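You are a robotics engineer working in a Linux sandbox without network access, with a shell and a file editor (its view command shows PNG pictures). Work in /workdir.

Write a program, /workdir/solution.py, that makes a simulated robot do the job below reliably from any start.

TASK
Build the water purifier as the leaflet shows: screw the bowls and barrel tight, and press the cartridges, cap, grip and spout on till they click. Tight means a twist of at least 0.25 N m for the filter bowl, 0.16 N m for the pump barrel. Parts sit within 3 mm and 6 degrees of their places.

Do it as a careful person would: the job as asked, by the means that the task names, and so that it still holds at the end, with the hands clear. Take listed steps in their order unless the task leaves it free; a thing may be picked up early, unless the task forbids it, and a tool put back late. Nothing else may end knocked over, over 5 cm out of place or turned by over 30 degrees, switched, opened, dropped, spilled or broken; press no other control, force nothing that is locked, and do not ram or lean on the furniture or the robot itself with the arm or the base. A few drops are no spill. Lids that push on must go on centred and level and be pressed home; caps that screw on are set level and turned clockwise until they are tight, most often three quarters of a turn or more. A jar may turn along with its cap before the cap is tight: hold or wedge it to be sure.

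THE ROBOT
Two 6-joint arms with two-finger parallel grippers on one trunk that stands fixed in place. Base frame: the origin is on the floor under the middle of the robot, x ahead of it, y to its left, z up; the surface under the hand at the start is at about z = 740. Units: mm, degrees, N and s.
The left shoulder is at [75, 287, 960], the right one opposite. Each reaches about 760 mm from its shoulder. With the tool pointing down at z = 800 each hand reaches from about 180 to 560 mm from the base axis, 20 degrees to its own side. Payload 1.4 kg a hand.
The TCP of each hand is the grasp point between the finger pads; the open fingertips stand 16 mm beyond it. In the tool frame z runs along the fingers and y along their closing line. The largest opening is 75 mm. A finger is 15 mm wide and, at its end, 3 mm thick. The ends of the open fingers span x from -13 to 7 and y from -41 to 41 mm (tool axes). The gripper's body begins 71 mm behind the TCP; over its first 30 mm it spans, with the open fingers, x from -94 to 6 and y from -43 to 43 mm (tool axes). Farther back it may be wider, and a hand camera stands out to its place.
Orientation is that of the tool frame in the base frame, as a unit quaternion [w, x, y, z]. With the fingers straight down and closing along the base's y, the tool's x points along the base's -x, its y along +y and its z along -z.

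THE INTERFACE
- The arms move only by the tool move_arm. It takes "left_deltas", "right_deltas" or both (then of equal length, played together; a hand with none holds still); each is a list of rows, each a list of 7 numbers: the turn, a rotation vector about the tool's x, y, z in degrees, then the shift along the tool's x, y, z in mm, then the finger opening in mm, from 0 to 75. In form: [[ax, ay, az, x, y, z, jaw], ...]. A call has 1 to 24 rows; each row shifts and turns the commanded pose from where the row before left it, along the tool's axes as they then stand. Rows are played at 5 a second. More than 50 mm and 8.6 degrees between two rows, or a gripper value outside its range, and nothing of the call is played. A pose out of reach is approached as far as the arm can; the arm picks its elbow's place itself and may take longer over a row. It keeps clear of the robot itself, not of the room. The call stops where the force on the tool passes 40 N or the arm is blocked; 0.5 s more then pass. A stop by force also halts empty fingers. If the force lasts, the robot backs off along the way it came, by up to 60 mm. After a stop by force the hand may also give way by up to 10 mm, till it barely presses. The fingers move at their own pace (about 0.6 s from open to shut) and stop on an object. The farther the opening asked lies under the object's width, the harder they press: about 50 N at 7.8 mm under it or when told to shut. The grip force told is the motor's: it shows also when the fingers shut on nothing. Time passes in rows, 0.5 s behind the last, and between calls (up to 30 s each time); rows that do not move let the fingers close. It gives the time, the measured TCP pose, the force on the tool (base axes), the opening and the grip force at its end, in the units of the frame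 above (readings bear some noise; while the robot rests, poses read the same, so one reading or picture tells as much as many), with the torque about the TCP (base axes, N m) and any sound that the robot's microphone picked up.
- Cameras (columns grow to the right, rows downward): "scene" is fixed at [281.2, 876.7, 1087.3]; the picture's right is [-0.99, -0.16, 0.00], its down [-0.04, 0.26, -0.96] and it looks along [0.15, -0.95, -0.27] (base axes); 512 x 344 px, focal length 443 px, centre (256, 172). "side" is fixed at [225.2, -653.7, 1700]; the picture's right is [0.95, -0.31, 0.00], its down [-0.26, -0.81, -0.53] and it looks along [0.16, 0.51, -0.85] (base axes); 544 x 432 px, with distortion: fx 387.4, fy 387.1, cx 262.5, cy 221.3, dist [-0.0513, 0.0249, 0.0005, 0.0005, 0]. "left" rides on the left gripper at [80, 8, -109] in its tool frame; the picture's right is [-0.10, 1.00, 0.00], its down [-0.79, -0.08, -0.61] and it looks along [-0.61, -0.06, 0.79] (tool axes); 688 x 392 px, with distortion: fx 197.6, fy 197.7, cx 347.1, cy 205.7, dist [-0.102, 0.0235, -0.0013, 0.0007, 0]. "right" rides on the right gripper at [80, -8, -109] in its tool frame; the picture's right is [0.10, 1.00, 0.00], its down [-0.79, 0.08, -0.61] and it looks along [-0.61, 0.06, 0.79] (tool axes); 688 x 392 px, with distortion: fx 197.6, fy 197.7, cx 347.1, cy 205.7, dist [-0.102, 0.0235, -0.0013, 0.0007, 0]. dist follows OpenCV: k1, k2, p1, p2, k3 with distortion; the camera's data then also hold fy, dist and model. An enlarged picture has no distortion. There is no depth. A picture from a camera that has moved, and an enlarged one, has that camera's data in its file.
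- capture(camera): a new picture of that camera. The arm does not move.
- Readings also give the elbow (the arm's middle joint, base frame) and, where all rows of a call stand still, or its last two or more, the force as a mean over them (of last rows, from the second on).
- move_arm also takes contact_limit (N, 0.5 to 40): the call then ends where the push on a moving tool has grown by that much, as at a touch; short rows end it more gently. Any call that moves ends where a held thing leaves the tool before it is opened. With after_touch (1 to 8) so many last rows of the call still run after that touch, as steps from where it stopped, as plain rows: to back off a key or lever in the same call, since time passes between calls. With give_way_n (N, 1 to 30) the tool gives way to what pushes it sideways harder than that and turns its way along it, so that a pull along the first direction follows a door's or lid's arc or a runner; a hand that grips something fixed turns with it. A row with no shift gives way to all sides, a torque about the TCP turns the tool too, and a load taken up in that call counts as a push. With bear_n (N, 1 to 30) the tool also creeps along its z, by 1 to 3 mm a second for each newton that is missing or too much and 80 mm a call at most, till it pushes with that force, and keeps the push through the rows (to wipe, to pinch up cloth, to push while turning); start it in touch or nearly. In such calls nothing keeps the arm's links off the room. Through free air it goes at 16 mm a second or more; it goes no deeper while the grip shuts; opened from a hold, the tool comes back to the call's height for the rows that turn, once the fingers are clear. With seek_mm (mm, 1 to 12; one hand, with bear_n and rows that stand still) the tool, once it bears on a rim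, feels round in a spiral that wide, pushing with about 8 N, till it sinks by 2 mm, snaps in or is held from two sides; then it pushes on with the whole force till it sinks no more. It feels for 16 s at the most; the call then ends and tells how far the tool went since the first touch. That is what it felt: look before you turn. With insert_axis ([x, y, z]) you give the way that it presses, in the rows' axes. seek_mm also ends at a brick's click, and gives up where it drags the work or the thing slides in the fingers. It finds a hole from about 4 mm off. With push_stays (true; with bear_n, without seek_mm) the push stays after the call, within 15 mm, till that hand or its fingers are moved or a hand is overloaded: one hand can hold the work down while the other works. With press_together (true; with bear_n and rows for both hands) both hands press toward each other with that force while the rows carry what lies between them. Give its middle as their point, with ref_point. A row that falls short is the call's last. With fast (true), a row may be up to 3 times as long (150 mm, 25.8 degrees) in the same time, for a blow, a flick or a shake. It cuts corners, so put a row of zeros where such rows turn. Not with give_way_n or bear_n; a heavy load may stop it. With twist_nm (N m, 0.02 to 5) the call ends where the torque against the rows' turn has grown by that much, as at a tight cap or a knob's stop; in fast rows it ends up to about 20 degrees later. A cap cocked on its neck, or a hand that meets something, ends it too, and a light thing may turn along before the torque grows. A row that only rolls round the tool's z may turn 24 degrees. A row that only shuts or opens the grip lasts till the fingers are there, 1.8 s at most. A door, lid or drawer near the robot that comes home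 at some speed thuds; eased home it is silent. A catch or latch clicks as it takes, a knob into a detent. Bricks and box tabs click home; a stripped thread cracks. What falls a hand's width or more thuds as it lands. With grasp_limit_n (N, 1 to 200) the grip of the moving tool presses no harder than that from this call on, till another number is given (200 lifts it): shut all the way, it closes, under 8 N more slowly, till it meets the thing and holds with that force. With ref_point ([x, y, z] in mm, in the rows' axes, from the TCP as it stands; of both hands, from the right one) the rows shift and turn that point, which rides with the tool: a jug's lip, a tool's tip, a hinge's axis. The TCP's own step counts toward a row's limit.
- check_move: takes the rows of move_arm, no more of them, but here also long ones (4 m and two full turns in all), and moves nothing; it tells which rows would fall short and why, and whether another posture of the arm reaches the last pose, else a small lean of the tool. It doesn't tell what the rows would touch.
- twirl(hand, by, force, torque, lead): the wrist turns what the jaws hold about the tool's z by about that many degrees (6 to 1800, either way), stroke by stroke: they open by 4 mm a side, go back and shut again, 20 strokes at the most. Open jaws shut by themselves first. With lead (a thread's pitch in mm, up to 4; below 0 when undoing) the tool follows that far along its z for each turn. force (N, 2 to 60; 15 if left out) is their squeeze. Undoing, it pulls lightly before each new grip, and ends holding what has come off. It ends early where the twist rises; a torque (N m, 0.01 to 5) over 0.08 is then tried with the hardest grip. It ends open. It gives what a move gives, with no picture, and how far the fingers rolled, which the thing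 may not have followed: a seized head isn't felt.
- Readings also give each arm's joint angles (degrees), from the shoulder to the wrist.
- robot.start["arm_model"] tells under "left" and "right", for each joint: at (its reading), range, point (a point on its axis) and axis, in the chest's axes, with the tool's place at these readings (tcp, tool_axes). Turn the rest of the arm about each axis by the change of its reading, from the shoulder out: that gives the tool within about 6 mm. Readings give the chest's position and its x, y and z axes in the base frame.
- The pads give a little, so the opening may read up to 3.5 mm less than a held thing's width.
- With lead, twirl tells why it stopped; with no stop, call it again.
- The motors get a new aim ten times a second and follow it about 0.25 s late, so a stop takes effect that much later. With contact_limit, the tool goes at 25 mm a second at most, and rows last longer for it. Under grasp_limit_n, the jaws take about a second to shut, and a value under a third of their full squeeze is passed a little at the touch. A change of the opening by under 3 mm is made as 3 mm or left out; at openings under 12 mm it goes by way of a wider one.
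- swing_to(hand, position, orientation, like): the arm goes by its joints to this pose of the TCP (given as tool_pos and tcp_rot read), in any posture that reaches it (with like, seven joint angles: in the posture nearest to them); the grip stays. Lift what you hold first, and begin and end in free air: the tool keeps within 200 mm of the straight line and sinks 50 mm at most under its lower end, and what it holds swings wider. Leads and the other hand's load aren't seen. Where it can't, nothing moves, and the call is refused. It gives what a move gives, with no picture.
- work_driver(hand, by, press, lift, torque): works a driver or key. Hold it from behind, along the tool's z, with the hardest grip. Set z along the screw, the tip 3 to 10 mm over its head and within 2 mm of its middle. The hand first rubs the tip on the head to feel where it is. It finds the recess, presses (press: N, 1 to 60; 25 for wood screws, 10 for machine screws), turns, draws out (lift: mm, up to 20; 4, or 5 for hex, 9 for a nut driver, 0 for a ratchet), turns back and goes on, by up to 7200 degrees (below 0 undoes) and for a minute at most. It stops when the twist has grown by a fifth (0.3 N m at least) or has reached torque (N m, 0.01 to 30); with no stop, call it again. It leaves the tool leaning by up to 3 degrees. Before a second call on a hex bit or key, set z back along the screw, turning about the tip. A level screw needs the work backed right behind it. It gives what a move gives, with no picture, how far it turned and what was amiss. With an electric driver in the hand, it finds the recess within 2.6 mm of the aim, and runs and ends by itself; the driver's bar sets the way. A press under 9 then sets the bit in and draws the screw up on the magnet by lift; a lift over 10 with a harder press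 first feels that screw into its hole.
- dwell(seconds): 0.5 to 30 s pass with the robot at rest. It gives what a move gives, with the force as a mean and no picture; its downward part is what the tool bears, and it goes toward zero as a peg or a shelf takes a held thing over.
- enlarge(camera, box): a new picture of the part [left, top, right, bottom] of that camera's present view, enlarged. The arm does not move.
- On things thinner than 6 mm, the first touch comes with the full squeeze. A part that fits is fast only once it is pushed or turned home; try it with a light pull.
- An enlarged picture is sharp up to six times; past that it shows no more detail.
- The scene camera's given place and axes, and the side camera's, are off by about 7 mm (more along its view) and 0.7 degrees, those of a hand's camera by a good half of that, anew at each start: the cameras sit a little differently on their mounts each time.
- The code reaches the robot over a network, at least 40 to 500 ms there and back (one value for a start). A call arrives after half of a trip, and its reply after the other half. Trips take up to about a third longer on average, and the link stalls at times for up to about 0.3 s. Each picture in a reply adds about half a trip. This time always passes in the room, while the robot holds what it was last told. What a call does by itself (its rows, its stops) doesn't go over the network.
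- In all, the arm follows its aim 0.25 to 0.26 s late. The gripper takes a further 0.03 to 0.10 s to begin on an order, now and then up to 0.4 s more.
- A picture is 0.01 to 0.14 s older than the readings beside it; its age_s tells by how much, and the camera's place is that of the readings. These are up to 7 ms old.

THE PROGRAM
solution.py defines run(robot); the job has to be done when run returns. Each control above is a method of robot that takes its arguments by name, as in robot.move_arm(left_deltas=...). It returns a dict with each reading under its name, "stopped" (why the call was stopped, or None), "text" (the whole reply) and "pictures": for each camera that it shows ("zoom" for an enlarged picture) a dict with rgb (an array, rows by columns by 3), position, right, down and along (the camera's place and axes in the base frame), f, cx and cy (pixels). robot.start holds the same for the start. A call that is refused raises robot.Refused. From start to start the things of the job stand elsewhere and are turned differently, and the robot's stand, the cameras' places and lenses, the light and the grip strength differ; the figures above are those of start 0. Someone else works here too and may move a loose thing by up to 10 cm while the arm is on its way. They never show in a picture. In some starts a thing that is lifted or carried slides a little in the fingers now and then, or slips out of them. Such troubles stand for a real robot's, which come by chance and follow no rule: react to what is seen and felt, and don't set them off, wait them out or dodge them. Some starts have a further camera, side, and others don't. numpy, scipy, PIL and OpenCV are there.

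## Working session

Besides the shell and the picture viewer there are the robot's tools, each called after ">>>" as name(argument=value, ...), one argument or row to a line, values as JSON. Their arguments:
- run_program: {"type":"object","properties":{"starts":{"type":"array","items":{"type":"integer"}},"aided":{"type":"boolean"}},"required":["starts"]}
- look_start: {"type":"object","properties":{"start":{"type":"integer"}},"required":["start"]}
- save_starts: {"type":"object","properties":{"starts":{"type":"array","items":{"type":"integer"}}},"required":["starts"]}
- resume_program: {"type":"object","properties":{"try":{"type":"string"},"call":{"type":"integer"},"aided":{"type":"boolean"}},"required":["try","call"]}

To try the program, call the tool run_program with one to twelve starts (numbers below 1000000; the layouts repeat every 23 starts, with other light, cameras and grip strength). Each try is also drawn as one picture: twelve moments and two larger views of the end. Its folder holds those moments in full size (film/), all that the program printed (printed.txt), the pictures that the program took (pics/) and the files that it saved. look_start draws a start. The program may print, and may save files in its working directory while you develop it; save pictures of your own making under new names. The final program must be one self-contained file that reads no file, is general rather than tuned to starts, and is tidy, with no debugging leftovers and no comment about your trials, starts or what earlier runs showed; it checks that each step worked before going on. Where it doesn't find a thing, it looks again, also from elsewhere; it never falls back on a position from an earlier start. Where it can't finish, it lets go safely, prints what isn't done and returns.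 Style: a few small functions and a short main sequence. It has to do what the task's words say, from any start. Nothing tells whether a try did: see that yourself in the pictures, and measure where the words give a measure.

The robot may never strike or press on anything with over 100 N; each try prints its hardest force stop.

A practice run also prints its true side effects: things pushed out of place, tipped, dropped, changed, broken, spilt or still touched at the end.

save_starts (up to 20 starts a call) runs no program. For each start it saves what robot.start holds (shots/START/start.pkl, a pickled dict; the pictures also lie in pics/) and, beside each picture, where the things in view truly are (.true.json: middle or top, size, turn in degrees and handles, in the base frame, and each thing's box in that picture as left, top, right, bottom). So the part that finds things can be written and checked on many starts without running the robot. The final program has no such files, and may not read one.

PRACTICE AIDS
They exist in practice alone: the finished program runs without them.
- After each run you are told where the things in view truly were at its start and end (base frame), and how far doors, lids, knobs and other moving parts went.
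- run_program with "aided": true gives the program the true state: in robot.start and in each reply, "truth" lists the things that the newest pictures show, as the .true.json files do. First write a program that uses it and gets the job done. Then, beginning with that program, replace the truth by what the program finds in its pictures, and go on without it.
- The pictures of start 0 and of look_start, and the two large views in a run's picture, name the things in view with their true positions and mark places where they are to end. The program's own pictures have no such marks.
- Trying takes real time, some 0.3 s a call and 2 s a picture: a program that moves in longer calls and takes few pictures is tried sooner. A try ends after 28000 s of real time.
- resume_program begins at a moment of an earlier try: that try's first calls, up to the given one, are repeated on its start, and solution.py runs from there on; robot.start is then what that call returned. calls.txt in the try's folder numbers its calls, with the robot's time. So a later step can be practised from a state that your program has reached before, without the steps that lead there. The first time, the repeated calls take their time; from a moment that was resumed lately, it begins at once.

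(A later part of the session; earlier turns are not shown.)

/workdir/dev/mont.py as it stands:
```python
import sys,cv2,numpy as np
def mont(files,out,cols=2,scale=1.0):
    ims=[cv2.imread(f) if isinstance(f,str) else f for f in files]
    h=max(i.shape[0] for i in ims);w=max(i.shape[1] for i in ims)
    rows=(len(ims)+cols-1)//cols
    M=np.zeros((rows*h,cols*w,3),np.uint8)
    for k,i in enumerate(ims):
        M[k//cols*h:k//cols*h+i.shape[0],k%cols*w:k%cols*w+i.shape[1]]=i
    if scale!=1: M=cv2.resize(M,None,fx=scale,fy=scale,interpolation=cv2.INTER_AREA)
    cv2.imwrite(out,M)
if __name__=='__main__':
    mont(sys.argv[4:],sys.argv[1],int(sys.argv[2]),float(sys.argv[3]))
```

```bash
cd /workdir && cat src/e_calib.py src/f_bench.py src/g_find.py
```

```text
# ---------------------------------------------------------------- calibration

def viewpoints(arm, target, near, far, roll=0):
    """Postures, high over the table, from which the hand's camera sees the target; the steepest looks come first."""
    rng = np.random.default_rng(0)
    way, roll = unit(rng.normal([.5, 0, -1], .6, (2000, 3))), rng.uniform(-roll, roll, 2000)
    eyes = target - way * rng.uniform(near, far, (2000, 1))
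    radial = azimuth(eyes - arm.shoulder)
    upright = wrap(azimuth(way) - radial) * -way[:, 2]
    poses = (shift(*eyes.T) @ rot('z', azimuth(way)) @ rot('y', angle(way, Z)) @ rot('z', roll + upright)
             @ rot('y', 15) @ shift(-80, 0, 109))[np.argsort(way[:, 2])]
    return arm.joints(poses[(arm.room(poses) > 4) & (poses[:, 2, 3] > 215) & (poses[:, 0, 3] - arm.stand[0] > 270)])


def parking(arm):
    return np.array([30 * arm.side, 0, 85, 80, 0, 0])


def swing(arm, q):
    """Goes by the joints to q."""
    arm.fix = np.eye(4)
    reply = arm.follow(np.linspace(arm.q, q, 30)[1:], 36)
    if reply['stopped']:
        raise Failed(f'the {arm.name} arm was stopped: {reply["stopped"]}')


def find_base(view, span):
    """Where the base seems to be for a camera whose pose is known only roughly, and the share of its edges met."""
    guesses = [shift(z=z) @ rot('x', tilt) @ rot('z', yaw) for z in (-22, 0, 22) for tilt in (-4, 0, 4) for yaw in (-7, -3.5, 0, 3.5, 7)]
    found = [search(BASE, [rot('y', lean) @ guess for lean in (-4, 0, 4)], view, 20, 1)[0] for guess in search(BASE, guesses, view, span, 4)]
    return max((fit(BASE, pose, [view], [4, 4, 4, 30, 30, 20], 8) for pose in found), key=lambda f: f[1])


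def measure_mount(arm):
    """Learns where the camera sits on the hand from a picture of the fingertips."""
    view = arm.look(apply(arm.pose, [(0, y, z) for y in (-55, 55) for z in (-25, 30)]))
    view.pose, view.screens = np.eye(4), view.screens[:0]
    guesses = search(Fingertips(), shift(z=np.arange(-12, 13, 4)) @ inv(arm.told_mount), view, 14)
    hand, met = max((fit(Fingertips(), guess, [view], [.3, .3, .3, 5, 5, 5], 8) for guess in guesses), key=lambda f: f[1])
    if met > .55:
        arm.mount = inv(hand)
    return met > .55


def tune(arm, sights, mount):
    """Fits the arm's joint errors, stand and camera mount to sights of the base: (readings, true camera pose)."""
    stand = np.r_[arm.stand[:2], -TABLE]
    q, cameras = (np.array(column) for column in zip(*sights))

    def misfit(x):
        arm.offset, arm.stand, arm.mount, arm.sag = x[:6], stand + x[6:9], twist(x[9:15], 10 * Z) @ mount, x[15:]
        errors = [untwist(e) / [.2, .3, .15, .6, .6, .6] for e in arm.pose_at(q) @ arm.mount @ inv(cameras)]
        return np.r_[np.ravel(errors), x / np.repeat([2.5, 60, 1, .3, .4, .15, .4], [6, 2, 1, 3, 3, 2, 1])]

    start = least_squares(misfit, np.zeros(18)).x
    misfit(least_squares(misfit, start, loss='soft_l1').x)


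def varied(arm, q, count):
    """A short tour through so many of the postures, as unlike each other as can be."""
    chosen = [arm.q]
    for _ in range(count):
        chosen.append(q[np.min([norm(q - c, axis=1) for c in chosen], 0).argmax()])
    tour = [chosen.pop(0)]
    while chosen:
        tour.append(chosen.pop(int(np.argmin([abs(c - tour[-1]).max() for c in chosen]))))
    return tour[1:]


def calibrate(arm):
    """Finds the base, then learns the arm's errors from pictures of it."""
    first = arm.stand
    for aside, distance in ((0, 500), (150, 480), (-150, 480), (0, 400)):
        arm.stand = first + [0, aside, 0]
        swing(arm, viewpoints(arm, np.zeros(3), distance - 20, distance + 20)[0])
        if measure_mount(arm):
            view = arm.look()
            base, met = find_base(view, 200)
            if met > .6:
                break
    else:
        raise Failed('the base is not to be seen')
    arm.stand = arm.stand - base[:3, 3] * [1, 1, 0]
    mount, shots, sights = arm.mount, [(arm.q, view)], [(arm.q, inv(base) @ view.pose)]
    tune(arm, sights, mount)
    for q in varied(arm, viewpoints(arm, 26 * Z, 290, 420, 90), 8):
        swing(arm, q)
        view = arm.look(BASE.skin * 1.15)
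        base, met = find_base(view, 45) if len(sights) < 5 else fit(BASE, np.eye(4), [view], [1, 1, 1, 5, 5, 5], 12)
        shots.append((arm.q, view))
        if met > .6:
            sights.append((arm.q, inv(base) @ view.pose))
            tune(arm, sights, mount)
    for _ in range(2):
        sights = []
        for q, view in shots:
            view.pose = arm.pose_at(q) @ arm.mount
            base, met = fit(BASE, np.eye(4), [view], [.5, .5, .5, 3, 3, 3], 5)
            if met > .55:
                sights.append((q, inv(base) @ view.pose))
        if len(sights) < 6:
            raise Failed(f'the {arm.name} arm could not be calibrated')
        tune(arm, sights, mount)
    swing(arm, parking(arm))


# ---------------------------------------------------------------- free ways

class Relief:
    """The heights of all that stands on the table, grown sideways by several margins."""
    MARGINS, CORNER, CELL = np.array([2, 6, 10, 16]), np.array([-600, -900]), 2

    def __init__(self, things):
        heights = np.zeros((900, 520), np.float32)
        for points in sorted((apply(pose, piece.skin) for shape, pose in things for piece in shape.pieces), key=lambda p: p[:, 2].max()):
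            cv2.fillConvexPoly(heights, cv2.convexHull(self.cells(points)), points[:, 2].max())
        self.heights = np.array([cv2.dilate(heights, cv2.getStructuringElement(cv2.MORPH_ELLIPSE, (m + 1, m + 1))) for m in self.MARGINS])

    def cells(self, points):
        return np.clip(np.int32((points[..., :2] - self.CORNER) / self.CELL + .5), 0, [519, 899]).astype(np.int32)

    def clearance(self, points):
        """About how far each set of points keeps from everything, up to the widest margin."""
        x, y = np.moveaxis(self.cells(points), -1, 0)
        over = (points[..., 2] - self.heights[:, y, x]).min(-1).T
        return np.maximum(over, [-np.inf, *self.MARGINS[:-1]]).min(-1).clip(max=self.MARGINS[-1])


class Bench:
    """The two arms and all that is known to be on the table."""

    def __init__(self, robot):
        self.arms, self.parts = [Arm(robot, 'left'), Arm(robot, 'right')], purifier_parts()
        self.fixtures, self.rng = [(BASE, np.eye(4))], np.random.default_rng(0)

    def missing(self):
        return [part for part in self.parts if part.pose is None and part not in [arm.part for arm in self.arms]]

    def things(self, but=None):
        return self.fixtures + [(part.shape, part.pose) for part in self.parts if part.pose is not None and part is not but]

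    def solids(self, but=None):
        return np.vstack([shape.solids @ inv(pose) for shape, pose in self.things(but)])

    def relief(self, but=None, more=()):
        return Relief([*self.things(but), *more, (PLINTH, shift(*self.arms[0].stand[:2]))])

    def distance(self, points):
        """How far the points are from the nearer shoulder."""
        return np.min([norm(points[..., :2] - arm.shoulder[:2], axis=-1) for arm in self.arms], 0)


PLINTH = Shape(Box((-100, -420, 0), (175, 420, 50), GREY))
FOREARM_POINTS = Cylinder(42, 120, 265, GREY, shift(x=-60)).points(24)
WRIST_POINTS = Cylinder(36, -105, 36, GREY, rot('y', 90)).points(24)


def clearances(arm, relief, poses, gap):
    """How far the fingers, and the rest of the arm, keep from everything at these poses of the tool."""
    elbow, wrist, tool = links(arm.side, arm.joints(poses))
    rest = np.hstack([apply(poses, HAND_POINTS), apply(poses @ inv(tool) @ elbow, FOREARM_POINTS),
                      apply(poses @ inv(tool) @ wrist, WRIST_POINTS)])
    return relief.clearance(apply(poses, finger_points(gap))), relief.clearance(rest)


def travel(bench, arm, goal):
    """Takes the hand up, across by the joints and down to the goal, clear of everything; the other arm makes way."""
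    other = bench.arms[arm.side > 0]
    if other.part is None and abs(other.q - parking(other)).max() > 10 and abs(arm.q - parking(arm)).max() < 10:
        travel(bench, other, other.pose_at(parking(other)))
    arm.fix = np.eye(4)
    relief, here = bench.relief(), arm.pose

    def free(stops):
        poses = arm.pose_at(np.vstack([np.linspace(a, b, 24) for a, b in zip(stops, stops[1:])]))
        gaps = [*clearances(arm, relief, poses, arm.jaw), *([relief.clearance(apply(poses @ arm.hold, arm.part.shape.skin))] if arm.part else [])]
        return np.min(gaps) > 15

    lifts = [[shift(z=z) @ T for z in range(0, 241, 30) if z == 0 or arm.room(shift(z=z) @ T) > 0] for T in (here, goal)]
    for via in ([], [parking(arm)], [parking(arm) * [0, 1, 1, 0, 0, 0]]):
        for a, b in sorted(itertools.product(*lifts), key=lambda ends: ends[0][2, 3] + ends[1][2, 3]):
            stops = [arm.joints(a), *via, arm.joints(b)]
            if free(stops):
                across = [np.linspace(p, q, 24) for p, q in zip(stops, stops[1:])]
                return checked(arm, arm.follow([arm.joints(straight(here, a)), *across, arm.joints(straight(b, goal))], 30))
    raise Failed(f'the {arm.name} arm has no free way')


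def checked(arm, reply):
    if reply['stopped']:
        raise Failed(f'the {arm.name} arm was stopped: {reply["stopped"]}')
    return reply


# ---------------------------------------------------------------- finding the parts

# A colour: the mix of log red, green and blue in which it stands out from the table, and by how much at least.
TONES = {'blue': ((-1, 0, 1), .6), 'grey': ((-1, 0, 1), .13), 'red': ((.5, -1, .5), .15), 'brass': ((.5, .5, -1), .3)}


def colour_patches(view, grid, known):
    """Maps, on a grid of points over the table, of what is blue, red, brass or grey and not among the known solids."""
    points = grid.reshape(-1, 3)
    seen = view.sees(points)
    seen[seen] = ~hidden(points[seen], view.pose[:3, 3], known - [0, 0, 0, 4])
    seen = seen.reshape(grid.shape[:2])
    r, g, b = np.moveaxis(2 * np.log(sample(view.image, view.project(grid))), -1, 0)
    tones = np.dstack([b - r, (r + b) / 2 - g])
    tones = (tones - np.median(tones[seen], axis=0)) * seen[..., None]
    wood = cv2.medianBlur(np.uint8(128 + 100 * tones[..., 0] * (abs(tones[..., 0]) < .6)), 65) / 100 - 1.28
    cold, red = tones[..., 0] - wood, tones[..., 1]
    masks = (('blue', cold > .85, 8, 1), ('red', (red > .17) & (cold < 0), 7, 8), ('brass', (red < -.09) & (cold < -.25), 4, 1.6),
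             ('grey', (cold > .17) & (cold < .85), 6, 1))
    return {colour: gain * cv2.GaussianBlur(np.float32(mask & seen), (0, 0), blur) for colour, mask, blur, gain in masks}


def mark_strength(part, pose, view):
    """How plainly, from 0 to 1, the picture shows the part's mark at the end where that pose has it."""
    (low, high, cue, contrast), length, radius = part.mark, 2 * part.shape.middle[2], part.shape.pieces[0].radius
    around = radius * rot('z', azimuth(apply(inv(pose), view.pose[:3, 3])) + np.arange(-50, 51, 2))[:, :3, 0]
    values = []
    for levels in (np.linspace(low, high, 12), length - np.linspace(low, high, 12)):
        pixels = view.project(apply(pose, around + levels[:, None, None] * Z))
        across = np.log(sample(view.image, pixels).mean((0, 2)))
        values.append(across.mean() if cue == 'light' else .2 * np.log(abs(np.diff(across, 2)).mean()))
    return np.clip((values[0] - values[1]) / contrast, .1, 1)


def colour_match(part, pose, view):
    """How well the part's outline at that pose sets off its colour from what lies around it."""
    (tone, margin), mask = TONES[part.colour], np.zeros(view.rgb.shape[:2], np.uint8)
    for piece in part.shape.pieces:
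        cv2.fillConvexPoly(mask, cv2.convexHull(np.int32(view.project(apply(pose, piece.skin)))), 1)
    away = cv2.distanceTransform(1 - mask, cv2.DIST_L2, 3) * view.local(apply(pose, part.shape.middle))[2] / view.f
    tones = 2 * np.log(view.image) @ tone
    inside, outside = tones[mask > 0], tones[(away > 2) & (away < 9)]
    if not (len(inside) and len(outside)):
        return 0
    limit = np.percentile(outside, 40) + margin
    return min(np.mean(inside > limit) / part.fill, 1) * np.mean(outside < limit)


def judged(part, guess, view):
    """The resting pose next to the guess that best suits the picture, and how well it does, from 0 to 1."""
    pose, met = fit(part.shape, guess, [view], [.4, .4, 6, 5, 5, 1.5], 9)
    return pose, met * colour_match(part, pose, view) * (mark_strength(part, pose, view) if part.mark else 1)


def identify(part, view, spot):
    """The best of all resting poses near the spot."""
    found = []
    for rest in part.rests:
        upright = abs(rest[2, 2]) > .9
        poses = shift(*spot[:2]) @ rot('z', np.arange(0, 360, 360 if upright else 12)) @ rest
        for guess in search(part.shape, poses, view, 40):
            found.append(judged(part, guess, view))
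            if part.mark and not upright:
                found.append(judged(part, twist([0, 0, 180, 0, 0, 0], apply(found[-1][0], part.shape.middle)) @ found[-1][0], view))
    return max(((pose, score * view.sees(apply(pose, part.shape.skin)).mean() ** 2) for pose, score in found), key=lambda f: f[1])


def sightings(bench, arm, centre, wanted):
    """Looks closely at each patch round the centre that has a wanted part's colour; gives (score, name, pose) for each."""
    grid = centre + np.stack(np.meshgrid(*[np.arange(-260, 261, 2.)] * 2, [15]), -1)[:, :, 0]
    inside = (grid[..., 0] - arm.stand[0] > 200) & (bench.distance(grid) < 760)
    view, found = arm.look(apply(arm.pose @ arm.mount, [(-1.1, -.8, 1), (1.1, .3, 1)])), []
    for colour, patches in colour_patches(view, grid, bench.solids()).items():
        kinds, patches = {part.name: part for part in wanted if part.colour == colour}, patches * inside
        while kinds and patches.max() > .55:
            spot = grid.reshape(-1, 3)[patches.argmax()]
            patches[norm(grid - spot, axis=-1) < 55] = 0
            close = arm.look(spot + [(-70, -70, 0), (-70, 70, 0), (70, -70, 0), (70, 70, 0), (0, 0, 115)])
            found += [(score, name, pose) for name, part in kinds.items() for pose, score in [identify(part, close, spot)]]
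    return found


def assign(bench, found, least):
    """Gives the missing parts the best sightings that no other part has taken."""
    for score, name, pose in sorted(found, key=lambda f: -f[0]):
        part = next((part for part in bench.missing() if part.name == name), None)
        if part and score > least:
            others = [other.middle for other in bench.parts if other.pose is not None]
            if all(norm(apply(pose, part.shape.middle) - middle) > 32 for middle in others):
                part.pose = pose


def survey(bench, hint=None):
    """Looks over the table, from one place after another, till no part is missing."""
    stand, found = bench.arms[0].stand * [1, 1, 0], []
    spots = [stand + (x, y * side, 0) for side in (1, -1) for x, y in ((600, 90), (600, 370), (340, 330), (330, 60))]
    if hint is not None:
        spots = [hint * [1, 1, 0]] + sorted(spots, key=lambda spot: norm(spot - hint))
    for choice in (0, 5, 20):
        for spot in spots:
            arm = bench.arms[int(spot[1] < stand[1])]
            postures = viewpoints(arm, spot, 330, 420, 2 * choice)
            travel(bench, arm, arm.pose_at(postures[choice % len(postures)]))
            found += sightings(bench, arm, spot, bench.missing())
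            assign(bench, found, .5)
            if not bench.missing():
                return
        assign(bench, found, .27)
        if not bench.missing():
            return
    raise Failed('not to be found: ' + ', '.join(part.name for part in bench.missing()))
```

```bash
cd /workdir && cat src/h_plan.py src/i_hands.py src/j_fit.py src/k_main.py; echo ------; cat dev/harness.py solution.py dev/build.sh dev/pics.py dev/dbg.py
```

```text
# ---------------------------------------------------------------- planning the grasps

HOVER, SLACK = 50, 14


def tool_costs(arm, relief, tools, gap, lift=HOVER, slope=.2):
    """What it costs to come down to each of these poses of the tool; infinite where the arm can't.

    slope: how far the fingers' closing line may be off the level.
    """
    costs = np.full(tools.shape[:-2], np.inf)
    able = (tools[..., 2, 2] < -.1) & (abs(tools[..., 2, 1]) < slope)
    able[able] = np.minimum(arm.room(tools[able]), arm.room(shift(z=lift) @ tools[able])) > 1
    if able.any():
        fingers, rest = clearances(arm, relief, tools[able], min(gap, OPEN))
        cost = 1 + 3 / arm.room(tools[able]) + 8 / (fingers + 3).clip(.1) + 10 / rest.clip(.1) + 4 * tools[able][:, 2, 1] ** 2
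        costs[able] = np.where((fingers > -2) & (rest > 3), cost, np.inf)
    return costs


def grasp_costs(arm, relief, part, pose, lift=HOVER):
    """The costs of all grasps of the part at that pose."""
    costs = np.full(part.clear.shape, np.inf)
    for hold, clear in enumerate(part.clear):
        costs[hold, clear] = tool_costs(arm, relief, pose @ part.grasps[hold, clear], part.widths[hold] + SLACK, lift) + part.depths[hold] / 8
    return costs


def fitting_costs(part, grasps):
    """A slanting hand, high on the part, sees and reaches best when the part is fitted."""
    tilt = np.degrees(np.arctan2(-grasps[..., 2, 0], -grasps[..., 2, 2]))
    height = (part.heights.max() - grasps[..., 2, 3]).clip(0)
    return np.where((tilt > 8) & (tilt < 70), ((tilt - 40) / 20) ** 2 + height / 20, np.inf)


def any_spin(part, costs):
    """A round part may be turned about its axis as one likes."""
    return costs if part.keyed else costs.min(-1, keepdims=True) + 0 * SPINS


def resting_places(bench, relief, part, count=40):
    """Free places on the table, within easy reach, to set the part down on."""
    places = []
    for _ in range(2000):
        rest = part.rests[bench.rng.integers(len(part.rests))]
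        spot = bench.arms[0].stand[:2] + bench.rng.uniform([290, -420], [500, 420])
        pose = shift(*spot) @ rot('z', bench.rng.uniform(0, 360)) @ rest
        points = apply(pose, part.shape.skin)
        if len(places) < count and points[:, 2].min() < 2 and relief.clearance(points * [1, 1, 0] + 17 * Z) >= 16:
            places.append(pose)
    return places


class Plan:
    """The cheapest ways to a part's seat, by way of resting places where the grasp has to change.

    onward: for each arm and grasp, the cost of the rest of the way. from_there: the same for each of the places.
    """

    def __init__(self, bench, part, relief):
        self.part, self.relief, self.places = part, relief, resting_places(bench, relief, part)
        seat = [grasp_costs(arm, relief, part, part.seat, part.entry + 12) + fitting_costs(part, part.grasps) for arm in bench.arms]
        costs = np.array([[grasp_costs(arm, relief, part, pose) for arm in bench.arms] for pose in self.places])
        self.onward = any_spin(part, np.array(seat))
        for _ in range(3):
            self.from_there = (costs + self.onward).min((1, 2, 3, 4))
            self.onward = np.minimum(self.onward, (any_spin(part, costs).T + self.from_there).T.min(0))

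    def first_grasp(self, arms, relief):
        """The best way to pick the part up: cost, arm, grasp, opening, and how far askew the fingers shut."""
        part, ways = self.part, []
        kinds = [(0, SLACK), (0, SLACK / 2)] + [(askew, OPEN) for askew in (20, -20, 35, -35, 50, -50) if abs(part.pose[2, 2]) < .5]
        for (arm, onward), (askew, slack), hold in itertools.product(zip(arms, self.onward), kinds, range(len(part.widths))):
            pose, gap = turned(part, hold, askew), min(part.widths[hold] + slack, OPEN)
            able = part.clear[hold] & np.isfinite(onward[hold])
            tools = pose @ part.grasps[hold, able]
            costs = tool_costs(arm, relief, tools, gap, slope=.85) + onward[hold, able]
            if askew:
                near = np.isfinite(costs)
                costs[near] += np.where(within(apply(inv(tools[near]) @ part.pose, part.shape.skin), hand_solids(gap), 2.5), np.inf, 0)
                costs += 0 if relief.clearance(apply(pose, part.shape.skin) + 3 * Z) > 0 else np.inf
            if len(costs):
                extra = part.depths[hold] / 8 + (3 + abs(askew) / 8 if askew else SLACK / slack)
                ways.append(Grasp(costs.min() + extra, arm, hold, part.grasps[hold, able][costs.argmin()], gap, askew))
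        return min(ways, key=lambda way: way.cost)

    def next_stop(self, arm, may_fit=True):
        """Where the held part had best go: whether to its seat, and the part's pose there."""
        part, spins, gap = self.part, rot('z', np.arange(0, 360, 360 if self.part.keyed else 5)), arm.gap + SLACK
        poses = np.array([part.seat, *self.places])[:, None] @ spins
        costs = np.r_[tool_costs(arm, self.relief, poses[:1] @ inv(arm.hold), gap, part.entry + 12) + fitting_costs(part, inv(arm.hold)),
                      tool_costs(arm, self.relief, poses[1:] @ inv(arm.hold), gap) + self.from_there[:, None]]
        costs[0] += 0 if may_fit else np.inf
        best = np.unravel_index(costs.argmin(), costs.shape)
        if np.isinf(costs[best]):
            raise Failed(f'the {part.name} is held so that it can go nowhere')
        return best[0] == 0, poses[best]


Grasp = collections.namedtuple('Grasp', 'cost arm hold tool gap askew')


def turned(part, hold, askew):
    """The part's pose once the fingers, shutting askew, have turned it about the place of their hold."""
    return twist([0, 0, askew, 0, 0, 0], apply(part.pose, part.heights[hold] * Z)) @ part.pose


# ---------------------------------------------------------------- picking up and setting down

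def box_round(shape, pose, margin):
    points = apply(pose, shape.skin)
    return np.vstack([points[::3] + margin * way for way in (X, Y, Z, -X, -Y, -Z)])


def look_again(bench, arm, part):
    """Measures from close by where the resting part is; gives how far off it was, or marks it as missing."""
    view = arm.look(box_round(part.shape, part.pose, 18)).behind(bench.solids(but=part))
    yaws = (0,) if abs(part.pose[2, 2]) > .9 else (-14, -7, 0, 7, 14)
    guesses = search(part.shape, [twist([0, 0, yaw, 0, 0, 0], part.middle) @ part.pose for yaw in yaws], view, 20)
    pose, score = max((judged(part, guess, view) for guess in guesses), key=lambda f: f[1])
    note('look_again', view, part.shape, pose, score=score, off=untwist(pose @ inv(part.pose), part.middle))
    if score < .2:
        hint, part.pose = part.middle, None
        survey(bench, hint)
        return np.inf
    off, part.pose = norm(apply(pose, part.shape.skin) - apply(part.pose, part.shape.skin), axis=1).max(), pose
    return off


def measure_hold(arm, view=None):
    """Measures how the held part sits between the fingers; gives the share of its edges that are met."""
    view = copy.copy(view or arm.look(box_round(arm.part.shape, arm.pose @ arm.hold, 8)))
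    view.pose, before = arm.mount, arm.hold
    stays = fit(arm.part.shape, before, [view], [.3, 1, .3, .6, .3, .6], 6, False)
    slid = [fit(arm.part.shape, twist([0, turn, 0, x, 0, z]) @ before, [view], [1, 3, 1, 3, .6, 3], 12, False)
            for turn, x, z in ((0, 0, 0), (0, -5, 0), (0, 5, 0), (0, 0, -5), (0, 0, 5), (-7, 0, 0), (7, 0, 0))]
    arm.hold, met = max([(stays[0], stays[1] + .06), *slid], key=lambda f: f[1])
    note('hold', view, arm.part.shape, arm.hold, met=met, off=untwist(arm.hold @ inv(before), apply(before, np.zeros(3))))
    return met


def pick_up(bench, part, grasp):
    """Takes the part; False where it turns out to lie elsewhere than was thought."""
    arm, arm.jaw = grasp.arm, grasp.gap
    travel(bench, arm, shift(z=HOVER) @ turned(part, grasp.hold, grasp.askew) @ grasp.tool)
    if look_again(bench, arm, part) > 16:
        return False
    tool = turned(part, grasp.hold, grasp.askew) @ grasp.tool
    arm.move(shift(z=35) @ tool @ shift(z=-12))
    arm.move(shift(z=8) @ tool @ shift(z=-10), 10)
    look_again(bench, arm, part)
    tool = turned(part, grasp.hold, grasp.askew) @ grasp.tool
    reply = arm.move(tool, 6)
    note('at grasp', off=untwist(inv(tool) @ arm.pose), stopped=reply['stopped'])
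    arm.grip(0, grasp_limit_n=part.squeeze)
    note('gripped', gap=arm.gap, width=part.widths[grasp.hold])
    arm.part, arm.hold = part, inv(arm.pose) @ turned(part, grasp.hold, grasp.askew)
    arm.hold[1, 3] -= (arm.hold @ grasp.tool)[1, 3]
    part.pose = None
    checked(arm, arm.move(shift(z=HOVER) @ arm.pose, 12))
    measure_hold(arm)
    return True


def let_go(arm, pose):
    """Opens the fingers and lifts the hand off the part, which stays at that pose."""
    arm.part.pose, arm.part = pose, None
    arm.grip(min(arm.gap + SLACK + 2, OPEN))
    arm.move(shift(z=HOVER) @ arm.pose, 12)


def set_down(bench, arm, pose):
    part = arm.part
    travel(bench, arm, shift(z=25) @ pose @ inv(arm.hold))
    measure_hold(arm)
    arm.move(shift(z=6) @ pose @ inv(arm.hold), 10)
    arm.push(shift(z=-4) @ pose @ inv(arm.hold), pose[:3, 3], 1)
    note('set down', off=untwist(inv(pose) @ arm.pose @ arm.hold))
    let_go(arm, min((shift(*pose[:2, 3]) @ rot('z', azimuth(pose[:3, 2]) * (rest[2, 2] < .9)) @ shift(*-rest[:2, 3]) @ rest for rest in part.rests),
                    key=lambda rest: norm((rest - pose)[2, 2 * (not part.keyed):] * [1, 1, 1, .1][2 * (not part.keyed):])))


def bring(bench, part):
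    """Gets the part into a hand that can fit it; gives that arm and the part's seat, turned to suit the arm."""
    plan = Plan(bench, part, bench.relief(part))
    for _ in range(8):
        grasp = plan.first_grasp(bench.arms, plan.relief)
        note('grasp', part=part.name, cost=grasp.cost, arm=grasp.arm.name, hold=grasp.hold, askew=grasp.askew, gap=grasp.gap,
             tilt=np.degrees(np.arctan2(-grasp.tool[2, 0], -grasp.tool[2, 2])))
        if np.isinf(grasp.cost):
            raise Failed(f'the {part.name} cannot be reached')
        if pick_up(bench, part, grasp):
            to_seat, pose = plan.next_stop(grasp.arm)
            if to_seat:
                return grasp.arm, pose
            set_down(bench, grasp.arm, pose)
    raise Failed(f'the {part.name} could not be got hold of')


# ---------------------------------------------------------------- fitting the parts

def sight(bench, arm, mouth, guide):
    """Corrects the hand's pose, and the hold of its part, from one picture of the guide that the part goes onto."""
    (shape, pose), part = guide, arm.part
    points = np.vstack([mouth - 20 * Z + 42 * circle(8), mouth + 32 * circle(8)])
    view = arm.look(np.vstack([points, box_round(part.shape, arm.pose @ arm.hold, 6)]) if part else points)
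    screens = [other.solids @ inv(place) for other, place in bench.things() if other is not shape]
    if part:
        measure_hold(arm, view)
        screens.append(part.shape.solids @ inv(arm.pose @ arm.hold))
    seen, met = fit(shape, pose, [view.behind(np.vstack(screens))], [.4, .4, .4, 3, 3, 3], 14)
    note('sight', view.behind(np.vstack(screens)), shape, seen, met=met, off=untwist(seen @ inv(pose), mouth))
    arm.fix = pose @ inv(seen) @ arm.fix
    view.pose = arm.pose @ arm.mount
    return view


def line_up(bench, arm, goal, mouth, tolerance, guide=(BASE, np.eye(4))):
    """Brings the held part, or the empty tool, to the goal as the camera sees it; tolerance is in mm along the goal's x and y."""
    off = np.zeros(6)
    for attempt in range(10):
        hold = arm.hold if arm.part else np.eye(4)
        arm.land(shift(*off[3:] * .35 * (attempt > 1)) @ shift(z=4 * (attempt == 0)) @ goal @ inv(hold), mouth)
        sight(bench, arm, mouth, guide)
        off = untwist(arm.pose @ (arm.hold if arm.part else hold) @ inv(goal), mouth)
        note('line up', off=off)
        if attempt and norm((off[3:] @ goal[:3, :2]) / tolerance) < 1 + attempt / 10 and norm(off[:2]) < 1.5 and abs(off[5]) < 2:
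            return
    raise Failed('the hand could not be lined up')


def see_seal(bench, arm, part, boss):
    """Measures how the seal hangs on its boss; gives the height of its highest place over its seat."""
    view = sight(bench, arm, apply(boss, 20 * Z), (BASE, np.eye(4))).behind(BASE.solids)
    guesses = [boss @ shift(z=z) @ rot('z', a) @ rot('x', 14 * (a < 360)) for z in (0, 5, 10, 15) for a in range(0, 361, 90)]
    part.pose, met = max((fit(SEAL, guess, [view], [8, 8, 1, 2, 2, 5], 10) for guess in guesses), key=lambda f: f[1])
    note('seal', view, SEAL, part.pose, met=met, at=apply(inv(boss) @ part.pose, 2 * Z), tilt=angle(part.pose[:3, 2], Z), az=azimuth(part.pose[:3, 2]))
    if met < .6 or norm((part.pose - boss)[:2, 3]) > 4:
        raise Failed('the seal is not on its boss')
    return apply(inv(boss) @ part.pose, 24 * circle(12))[:, 2].max()


def fit_seal(bench, arm, seat):
    """Lays the seal on its boss, and works it down with both fingertips, one of them on its high side."""
    part, boss = arm.part, shift(*seat[:2, 3], PUMP[2, 3])
    line_up(bench, arm, seat, seat[:3, 3], .7)
    part.pose, arm.part = boss @ shift(z=16), None
    arm.grip(13)
    arm.move(shift(z=25) @ arm.pose, 10)
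    for _ in range(7):
        height = see_seal(bench, arm, part, boss)
        if height < 1.5:
            return
        rise = -(rot('z', SPINS)[:, :3, 0] @ part.pose[:3, 2])
        tools = boss @ rot('z', SPINS) @ shift(np.clip(25 * rise, -5, 5), 0, 4) @ rot('y', 180 - TILTS[:, None]) @ shift(-6, 0, -16)
        costs = tool_costs(arm, bench.relief(part), tools, 47, 45) + abs(TILTS[:, None] - 20) / 10 + 40 * abs(rise)
        tool, arm.jaw = tools[np.unravel_index(costs.argmin(), costs.shape)], 47
        arm.move(shift(z=42) @ tool)
        line_up(bench, arm, shift(z=max(height, 14) + 4) @ tool, apply(boss, 22 * Z), [2.5, .6])
        arm.push(tool, boss[:3, 3], 20, 4)
        arm.move(shift(z=42) @ tool, 10)
    raise Failed('the seal does not go down')


def fit_cartridge(bench, arm, seat):
    part = arm.part
    mouth = apply(seat, part.entry * Z)
    line_up(bench, arm, shift(z=part.entry + 3) @ seat, mouth, .7)
    for most in (5, 22):
        left = arm.push(shift(z=-3) @ seat @ inv(arm.hold), mouth, most)
        sight(bench, arm, mouth, (BASE, np.eye(4)))
        note('pushed', off=untwist(arm.pose @ arm.hold @ inv(seat), seat[:3, 3]))
    let_go(arm, seat)
# ---------------------------------------------------------------- the job

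def get_ready(bench):
    """Calibrates both arms on the base and finds all parts and their stands."""
    for arm in bench.arms:
        swing(arm, parking(arm))
    for arm in bench.arms:
        arm.stand = bench.arms[0].stand
        calibrate(arm)
    survey(bench)
    a, b, piston = (part.middle * [1, 1, 0] for part in bench.parts if part.name in ('seal', 'piston'))
    bench.fixtures += [(RACK, shift(*(a + b) / 2) @ rot('z', azimuth(a - b) - 90)), (HOLDER, shift(*piston))]
------
"""dev only: logging, checkpoints"""
from dbg import *
import core,os,traceback
class Proxy:
    def __init__(s,robot,n=0): s.__dict__.update(r=robot,n=n,t=0,last=None,start=robot.start,Refused=robot.Refused,trace=[])
    def __getattr__(s,k):
        f=getattr(s.r,k)
        def g(**kw):
            s.n+=1;s.last=r=f(**kw);s.t=r.get('time_s',s.t)
            if k!='enlarge':
                x=r['text'];snd=[l for l in x.split('\n') if 'sound' in l.lower() or 'click' in l or 'thud' in l or 'crack' in l]
                if r['stopped'] or snd: note('!',stopped=r['stopped'],sound=snd)
            return r
        return g
P=[None];NP=[0]
def fmt(v):
    if isinstance(v,(float,np.floating)): return '%.2f'%v
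    if isinstance(v,np.ndarray): return '['+' '.join('%.1f'%x for x in v.ravel())+']'
    return str(v)
def note(tag,view=None,shape=None,pose=None,**k):
    pic=''
    if view is not None:
        NP[0]+=1;pic=' #%d'%NP[0];os.makedirs('n',exist_ok=True)
        cv2.imwrite('n/%d.jpg'%NP[0],draw(view,shape,pose)[...,::-1] if shape is not None else view.rgb[...,::-1])
        pickle.dump((tag,view.rgb,view.f,view.centre,view.pose,view.screens,pose),open('n/%d.pkl'%NP[0],'wb'))
    with open('log.txt','a') as f: f.write('%d %.0fs %s%s %s\n'%(P[0].n,P[0].t,tag,pic,' '.join(a+'='+fmt(b) for a,b in k.items())))
core.note=note
def start(robot):
    P[0]=Proxy(robot);return Bench(P[0])
def save(B,name):
    st=dict(n=P[0].n,arms=[{k:(B.parts.index(v) if k=='part' and v else v) for k,v in a.__dict__.items() if k!='robot'} for a in B.arms],
        parts=[(p.pose,p.fitted) for p in B.parts],fixtures=[([k for k,v in vars(core).items() if v is s][0],p) for s,p in B.fixtures])
    pickle.dump(st,open(name+'.ck','wb'));note('checkpoint '+name)
def load(robot,path):
    st=pickle.load(open('/workdir/runs/'+path+'.ck','rb'))
    class R: start=pickle.load(open('/workdir/shots/0/start.pkl','rb'))
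    B=Bench(R);P[0]=Proxy(robot or type('R',(),dict(start=None,Refused=None)),st['n'])
    for a,d in zip(B.arms,st['arms']):
        a.__dict__.update(d);a.robot=P[0]
        if a.part is not None: a.part=B.parts[a.part]
    for p,(pose,f) in zip(B.parts,st['parts']): p.pose,p.fitted=pose,f
    B.fixtures=[(getattr(core,k),p) for k,p in st['fixtures']]
    return B
def snap(tag,cam='side'):
    note(tag);P[0].capture(camera=cam)
def guarded(f):
    def run(robot):
        try: f(robot)
        except Exception: note('EXC '+traceback.format_exc()[-700:]);print('EXC',traceback.format_exc()[-200:])
    return run
def getview(run,i):
    tag,rgb,f,c,pose,screens,p=pickle.load(open(f'/workdir/runs/{run}/n/{i}.pkl','rb'))
    return View(dict(rgb=rgb,f=f,cx=c[0]+.5,cy=c[1]+.5),pose,screens),p

def held_seat(B,arm):
    p=arm.part;return p.seat@rot('z',azimuth((inv(p.seat)@arm.pose@arm.hold)[:3,0])*(not p.keyed))
import sys; sys.path.insert(0,'/workdir/dev')
from harness import *
@guarded
def run(robot):
    B=load(robot,'026_start0/over2');arm=B.arms[1]
    for part in B.parts[2:4]:
        if arm.part: seat=held_seat(B,arm)
        else:
            arm,seat=bring(B,part)
            travel(B,arm,shift(z=part.entry+18)@seat@inv(arm.hold));save(B,'over%d'%B.parts.index(part))
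        (fit_seal if part.name=='seal' else fit_cartridge)(B,arm,seat);part.fitted=True
        save(B,'done%d'%B.parts.index(part))
#!/bin/sh
cat /workdir/src/[a-z]_*.py > /workdir/dev/core.py
echo '

def note(*a, **k): pass' >> /workdir/dev/core.py
import sys,cv2,os; sys.path.insert(0,'/workdir/dev')
from mont import mont
d=sys.argv[1];cols=int(sys.argv[2]);ims=[]
for a in sys.argv[3:]:
    for i in (range(int(a.split('-')[0]),int(a.split('-')[1])+1) if '-' in a else [int(a)]):
        if not os.path.exists(f'/workdir/runs/{d}/n/{i}.jpg'): continue
        im=cv2.imread(f'/workdir/runs/{d}/n/{i}.jpg');cv2.putText(im,str(i),(5,30),0,1,(0,255,0),2);ims.append(im)
mont(ims,'/workdir/tmp/m1.png',cols,min(1,1.9/cols))
from core import *
import pickle,time
from mont import mont
np.set_printoptions(precision=2,suppress=True,linewidth=170)
def pic_pose(p): return frame(Rotation.from_matrix(np.array([p['right'],p['down'],p['along']]).T),p['position'])
def draw(v,shape,pose,col=(255,255,0),im=None):
    im=v.rgb.copy() if im is None else im
    E=shape.edges(pose,v.pose[:3,3]);E=E[v.sees(E[:,:3])]
    for u in v.project(E[:,:3]): cv2.circle(im,(int(u[0]*16),int(u[1]*16)),12,col,-1,cv2.LINE_AA,4)
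    return im
def show(ims,cols=2,scale=1.,out='/workdir/tmp/m1.png'): mont([i[...,::-1] for i in ims],out,cols,scale)
def load_arms(d,start=0):
    class R: start=pickle.load(open('/workdir/shots/0/start.pkl','rb'))
    A={}
    for n,st in d['arms'].items():
        a=Arm(R,n);a.__dict__.update(st);A[n]=a
    return A
def load_views(path):
    d=pickle.load(open(path,'rb'));A=load_arms(d);V=[]
    for tag,n,q,gap,rgb,f,c in d['log']:
        a=A[n];v=View(dict(rgb=rgb,f=f,cx=c[0]+.5,cy=c[1]+.5),a.pose_at(q)@a.mount,hand_solids(gap)[:3]@a.mount);v.tag,v.arm,v.q=tag,a,q;V.append(v)
    return d,A,V
def plane(v,T,x0,x1,y0,y1,s=4,grid=10):
    xs,ys=np.arange(x0,x1,1/s),np.arange(y1,y0,-1/s);G=np.stack(np.meshgrid(xs,ys,[0]),-1)[:,:,0]
    im=sample(v.rgb,v.project(G@T[:3,:3].T+T[:3,3])).copy()
    for x in range(int(np.ceil(x0/grid))*grid,x1,grid):
        for y in range(int(np.ceil(y0/grid))*grid,y1,grid): cv2.circle(im,(int((x-x0)*s),int((y1-y)*s)),3 if x==y==0 else 1,(0,255,0),-1)
    return im

SH={'bowl seal':SEAL,'pump piston':PISTON,'sediment cartridge':cartridge(WHITE),'carbon cartridge':cartridge(BLACK),'filter bowl':BOWL,'pump barrel':BARREL,'barrel cap':CAP,'pump grip':GRIP,'purifier spout':SPOUT}
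def true_pose(t,stand):
    S=SH[t['name']];c=np.array(t['centre'])+stand*[1,1,0]-[0,0,740]
    if t['tilt']<45: R=rot('z',t['yaw'])
    elif 'spout' in t['name']: R=rot('z',t['yaw']+180)@rot('x',-90)@rot('z',173)
    else: R=rot('z',t['yaw'])@rot('y',90)
    return shift(*c)@R@shift(*-S.middle)

def true_bench(s,flip=0):
    import json,glob
    class R: start=pickle.load(open('/workdir/shots/0/start.pkl','rb'))
    B=Bench(R);seen={}
    for f in glob.glob(f'/workdir/shots/{s}/pics/*.true.json'):
        d=json.load(open(f)); d=d if isinstance(d,list) else d.get('things',d)
        for t in d: seen[(t['name'],tuple(t['centre']))]=t
    pis=[t for t in seen.values() if 'piston' in t['name']][0]['centre'];base=np.array([pis[0]-48,pis[1]-240,740.])
    for a in B.arms: a.stand=-base
    for t in seen.values():
        p=[p for p in B.parts if p.pose is None and p.name in(t['name'],t['name'].split()[-1])][0];c=t['centre']-base
        p.pose=shift(*c[:2])@rot('z',0 if t['tilt']<45 else t['yaw']+(-90 if p.keyed else 180*flip))@p.rests[0]
        if p.name=='piston': B.fixtures+=[(HOLDER,shift(*c[:2])),(Shape(Box((-19.5,-19.5,0),(19.5,19.5,20),WOOD)),shift(c[0]+75,c[1]-70))]
    B.fixtures.append((RACK,shift(*((B.parts[0].middle+B.parts[1].middle)/2)[:2])))
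    return B
```

```bash
cd /workdir && ls runs runs/027_start0 runs/027_start0/n; cat runs/027_start0/log.txt | cut -c1-250 | head -60; tail -20 runs/027_start0/calls.txt | cut -c1-250
```

```text
runs:
002_start0
004_start0
005_start0
006_start0
006_start1
006_start10
006_start5
007_start0
007_start6
007_start8
008_start5
009_start1
010_start1
010_start10
010_start5
011_start0
011_start1
011_start10
011_start2
011_start3
011_start5
012_start0
012_start1
012_start10
012_start5
013_start23
013_start24
013_start27
013_start29
013_start30
013_start31
013_start33
013_start37
014_start0
015_start0
016_start0
017_start0
018_start0
019_start0
020_start0
021_start0
022_start0
023_start0
024_start0
025_start0
026_start0
027_start0

runs/027_start0:
calls.txt
film
film.png
log.txt
n
pics
printed.txt
solution.py

runs/027_start0/n:
1.jpg
1.pkl
10.jpg
10.pkl
11.jpg
11.pkl
12.jpg
12.pkl
13.jpg
13.pkl
14.jpg
14.pkl
15.jpg
15.pkl
16.jpg
16.pkl
17.jpg
17.pkl
18.jpg
18.pkl
19.jpg
19.pkl
2.jpg
2.pkl
20.jpg
20.pkl
3.jpg
3.pkl
4.jpg
4.pkl
5.jpg
5.pkl
6.jpg
6.pkl
7.jpg
7.pkl
8.jpg
8.pkl
9.jpg
9.pkl
210 340s hold #1 met=0.18 off=[0.0 -0.1 -0.0 0.0 0.0 -0.1]
210 340s sight #2 met=0.86 off=[0.0 0.1 -0.1 -0.0 1.2 -0.3]
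210 340s line up off=[21.4 24.7 -6.3 -64.7 21.6 9.1]
213 351s hold #3 met=0.21 off=[-0.0 -0.1 0.0 -0.0 -0.0 0.0]
213 351s sight #4 met=0.80 off=[0.1 0.1 -0.1 0.1 -0.6 0.1]
213 351s line up off=[-0.6 9.1 -8.7 -46.7 -21.8 14.4]
215 356s hold #5 met=0.32 off=[0.4 -1.6 -0.7 2.5 -1.4 0.5]
215 356s sight #6 met=0.80 off=[0.1 -0.0 -0.1 0.7 -1.2 0.7]
215 356s line up off=[-2.7 -1.1 -7.1 -41.3 -39.1 10.8]
217 360s hold #7 met=0.35 off=[-0.2 -7.9 0.3 -6.8 -0.0 11.5]
217 360s sight #8 met=0.82 off=[0.0 0.0 -0.1 0.4 -0.4 -0.4]
217 360s line up off=[0.0 -15.4 -1.9 11.4 -21.7 16.5]
219 365s hold #9 met=0.34 off=[-0.2 -0.4 0.3 -7.5 -0.2 -0.7]
219 365s sight #10 met=0.78 off=[-0.0 -0.1 -0.0 0.3 0.3 0.5]
219 365s line up off=[3.5 -5.7 8.3 38.3 28.3 -17.0]
221 369s hold #11 met=0.30 off=[0.2 -1.7 -0.2 6.8 -0.1 4.2]
221 369s sight #12 met=0.86 off=[-0.0 0.0 0.1 0.2 -0.0 -0.2]
221 369s line up off=[1.3 1.8 4.8 15.4 17.8 -19.7]
223 373s hold #13 met=0.29 off=[-0.0 2.6 0.0 9.0 0.4 -0.8]
223 373s sight #14 met=0.89 off=[-0.0 0.1 0.3 -1.8 1.6 -1.7]
223 373s line up off=[0.1 4.9 -0.7 1.7 0.7 -7.4]
225 376s hold #15 met=0.21 off=[0.0 -0.1 -0.0 0.1 -0.0 0.3]
225 376s sight #16 met=0.88 off=[0.1 -0.1 0.0 0.5 -0.2 1.6]
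225 376s line up off=[-0.5 1.6 -2.6 -7.6 -10.0 5.9]
227 380s hold #17 met=0.18 off=[0.0 0.5 -0.1 -0.3 -0.0 -9.4]
227 380s sight #18 met=0.87 off=[0.0 -0.0 -0.0 -0.1 0.0 -0.1]
227 380s line up off=[-0.0 -0.3 -1.4 -11.4 -6.9 12.9]
229 382s hold #19 met=0.33 off=[0.3 7.8 -0.4 7.8 -0.7 -14.1]
229 382s sight #20 met=0.84 off=[0.1 0.0 -0.2 1.0 -0.8 -0.1]
229 382s line up off=[-2.0 7.4 0.0 -27.0 -3.0 2.1]
229 382s EXC Traceback (most recent call last):
  File "/workdir/dev/harness.py", line 48, in run
    try: f(robot)
         ~^^^^^^^
  File "solution.py", line 11, in run
    (fit_seal if part.name=='seal' else fit_cartridge)(B,arm,seat);part.fitted=True
    ~~~~~~~~~~~~~~~~~~~~~~~~~~~~~~~~~~~~~~~~~~~~~~~~~~^^^^^^^^^^^^
  File "/workdir/dev/core.py", line 1184, in fit_cartridge
    line_up(bench, arm, shift(z=part.entry + 3) @ seat, mouth, .7)
    ~~~~~~~^^^^^^^^^^^^^^^^^^^^^^^^^^^^^^^^^^^^^^^^^^^^^^^^^^^^^^^
  File "/workdir/dev/core.py", line 1145, in line_up
    raise Failed('the hand could not be lined up')
core.Failed: the hand could not be lined up
 
210 340.4 s enlarge
211 346.1 s move_arm
212 351.1 s move_arm
213 351.2 s enlarge
214 356.4 s move_arm
215 356.4 s enlarge
216 360.2 s move_arm
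217 360.3 s enlarge
218 365.2 s move_arm
219 365.3 s enlarge
220 369.2 s move_arm
221 369.3 s enlarge
222 372.6 s move_arm
223 372.7 s enlarge
224 376.4 s move_arm
225 376.5 s enlarge
226 379.7 s move_arm
227 379.8 s enlarge
228 382.5 s move_arm
229 382.6 s enlarge
```

```bash
cd /workdir && python3 dev/pics.py 027_start0 3 1-6; sed -n 195,212p runs/027_start0/calls.txt; sed -n 195,212p runs/026_start0/calls.txt; grep -n -A14 "checkpoint done1" runs/026_start0/log.txt | cut -c1-200; cat runs/027_start0/printed.txt
```

```text
195 309.3 s move_arm
196 311.0 s move_arm
197 312.8 s move_arm
198 312.9 s enlarge
199 320.4 s move_arm
200 320.5 s enlarge
201 321.9 s move_arm
202 323.5 s move_arm
203 323.6 s enlarge
204 325.2 s move_arm
205 326.7 s move_arm
206 328.5 s move_arm
207 328.6 s enlarge
208 332.2 s move_arm
209 340.3 s move_arm
210 340.4 s enlarge
211 346.1 s move_arm
212 351.1 s move_arm
195 309.8 s move_arm
196 311.5 s move_arm
197 313.3 s move_arm
198 313.4 s enlarge
199 320.9 s move_arm
200 321.0 s enlarge
201 322.2 s move_arm
202 323.8 s move_arm
203 323.9 s enlarge
204 325.5 s move_arm
205 326.5 s move_arm
206 328.3 s move_arm
207 328.4 s enlarge
208 334.1 s move_arm
209 336.3 s move_arm
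210 336.4 s enlarge
211 338.8 s move_arm
212 338.9 s enlarge
98:198 313s checkpoint done1 
99-198 313s grasp part=sediment cartridge cost=12.31 arm=right hold=1 askew=0 gap=46.50 tilt=65.00
100-200 321s look_again #36 score=0.74 off=[0.0 0.0 0.2 2.1 1.1 1.4]
101-203 324s look_again #37 score=0.79 off=[-0.0 -0.0 -0.1 -2.4 1.0 0.1]
102-204 326s at grasp off=[0.4 0.2 0.5 -1.6 -2.4 -0.8] stopped=None
103-205 326s gripped gap=32.10 width=32.50
104-207 328s hold #38 met=0.75 off=[-0.8 -0.9 1.6 0.1 1.6 0.7]
105-208 334s checkpoint over2 
106-210 336s hold #39 met=0.36 off=[-0.2 -0.2 0.4 0.1 -0.2 -3.1]
107-210 336s sight #40 met=0.73 off=[0.3 0.1 -0.4 1.7 -1.4 0.4]
108-210 336s line up off=[-0.1 -0.6 0.3 -2.5 -0.5 6.0]
109-212 339s hold #41 met=0.41 off=[-0.2 -2.2 0.5 0.5 -0.1 0.6]
110-212 339s sight #42 met=0.73 off=[-0.1 0.0 -0.1 0.0 0.0 -0.0]
111-212 339s line up off=[1.2 -2.3 0.1 0.6 -0.0 -1.7]
112-214 342s hold #43 met=0.45 off=[-0.1 -0.2 0.1 -0.1 -0.1 -0.3]
EXC ^^^^^^^^^^^^^^^^^^^^^^^^^^^^^^^^^^^^^^^^^^^^^^^^^^^
  File "/workdir/dev/core.py", line 1145, in line_up
    raise Failed('the hand could not be lined up')
core.Failed: the hand could not be lined up
```

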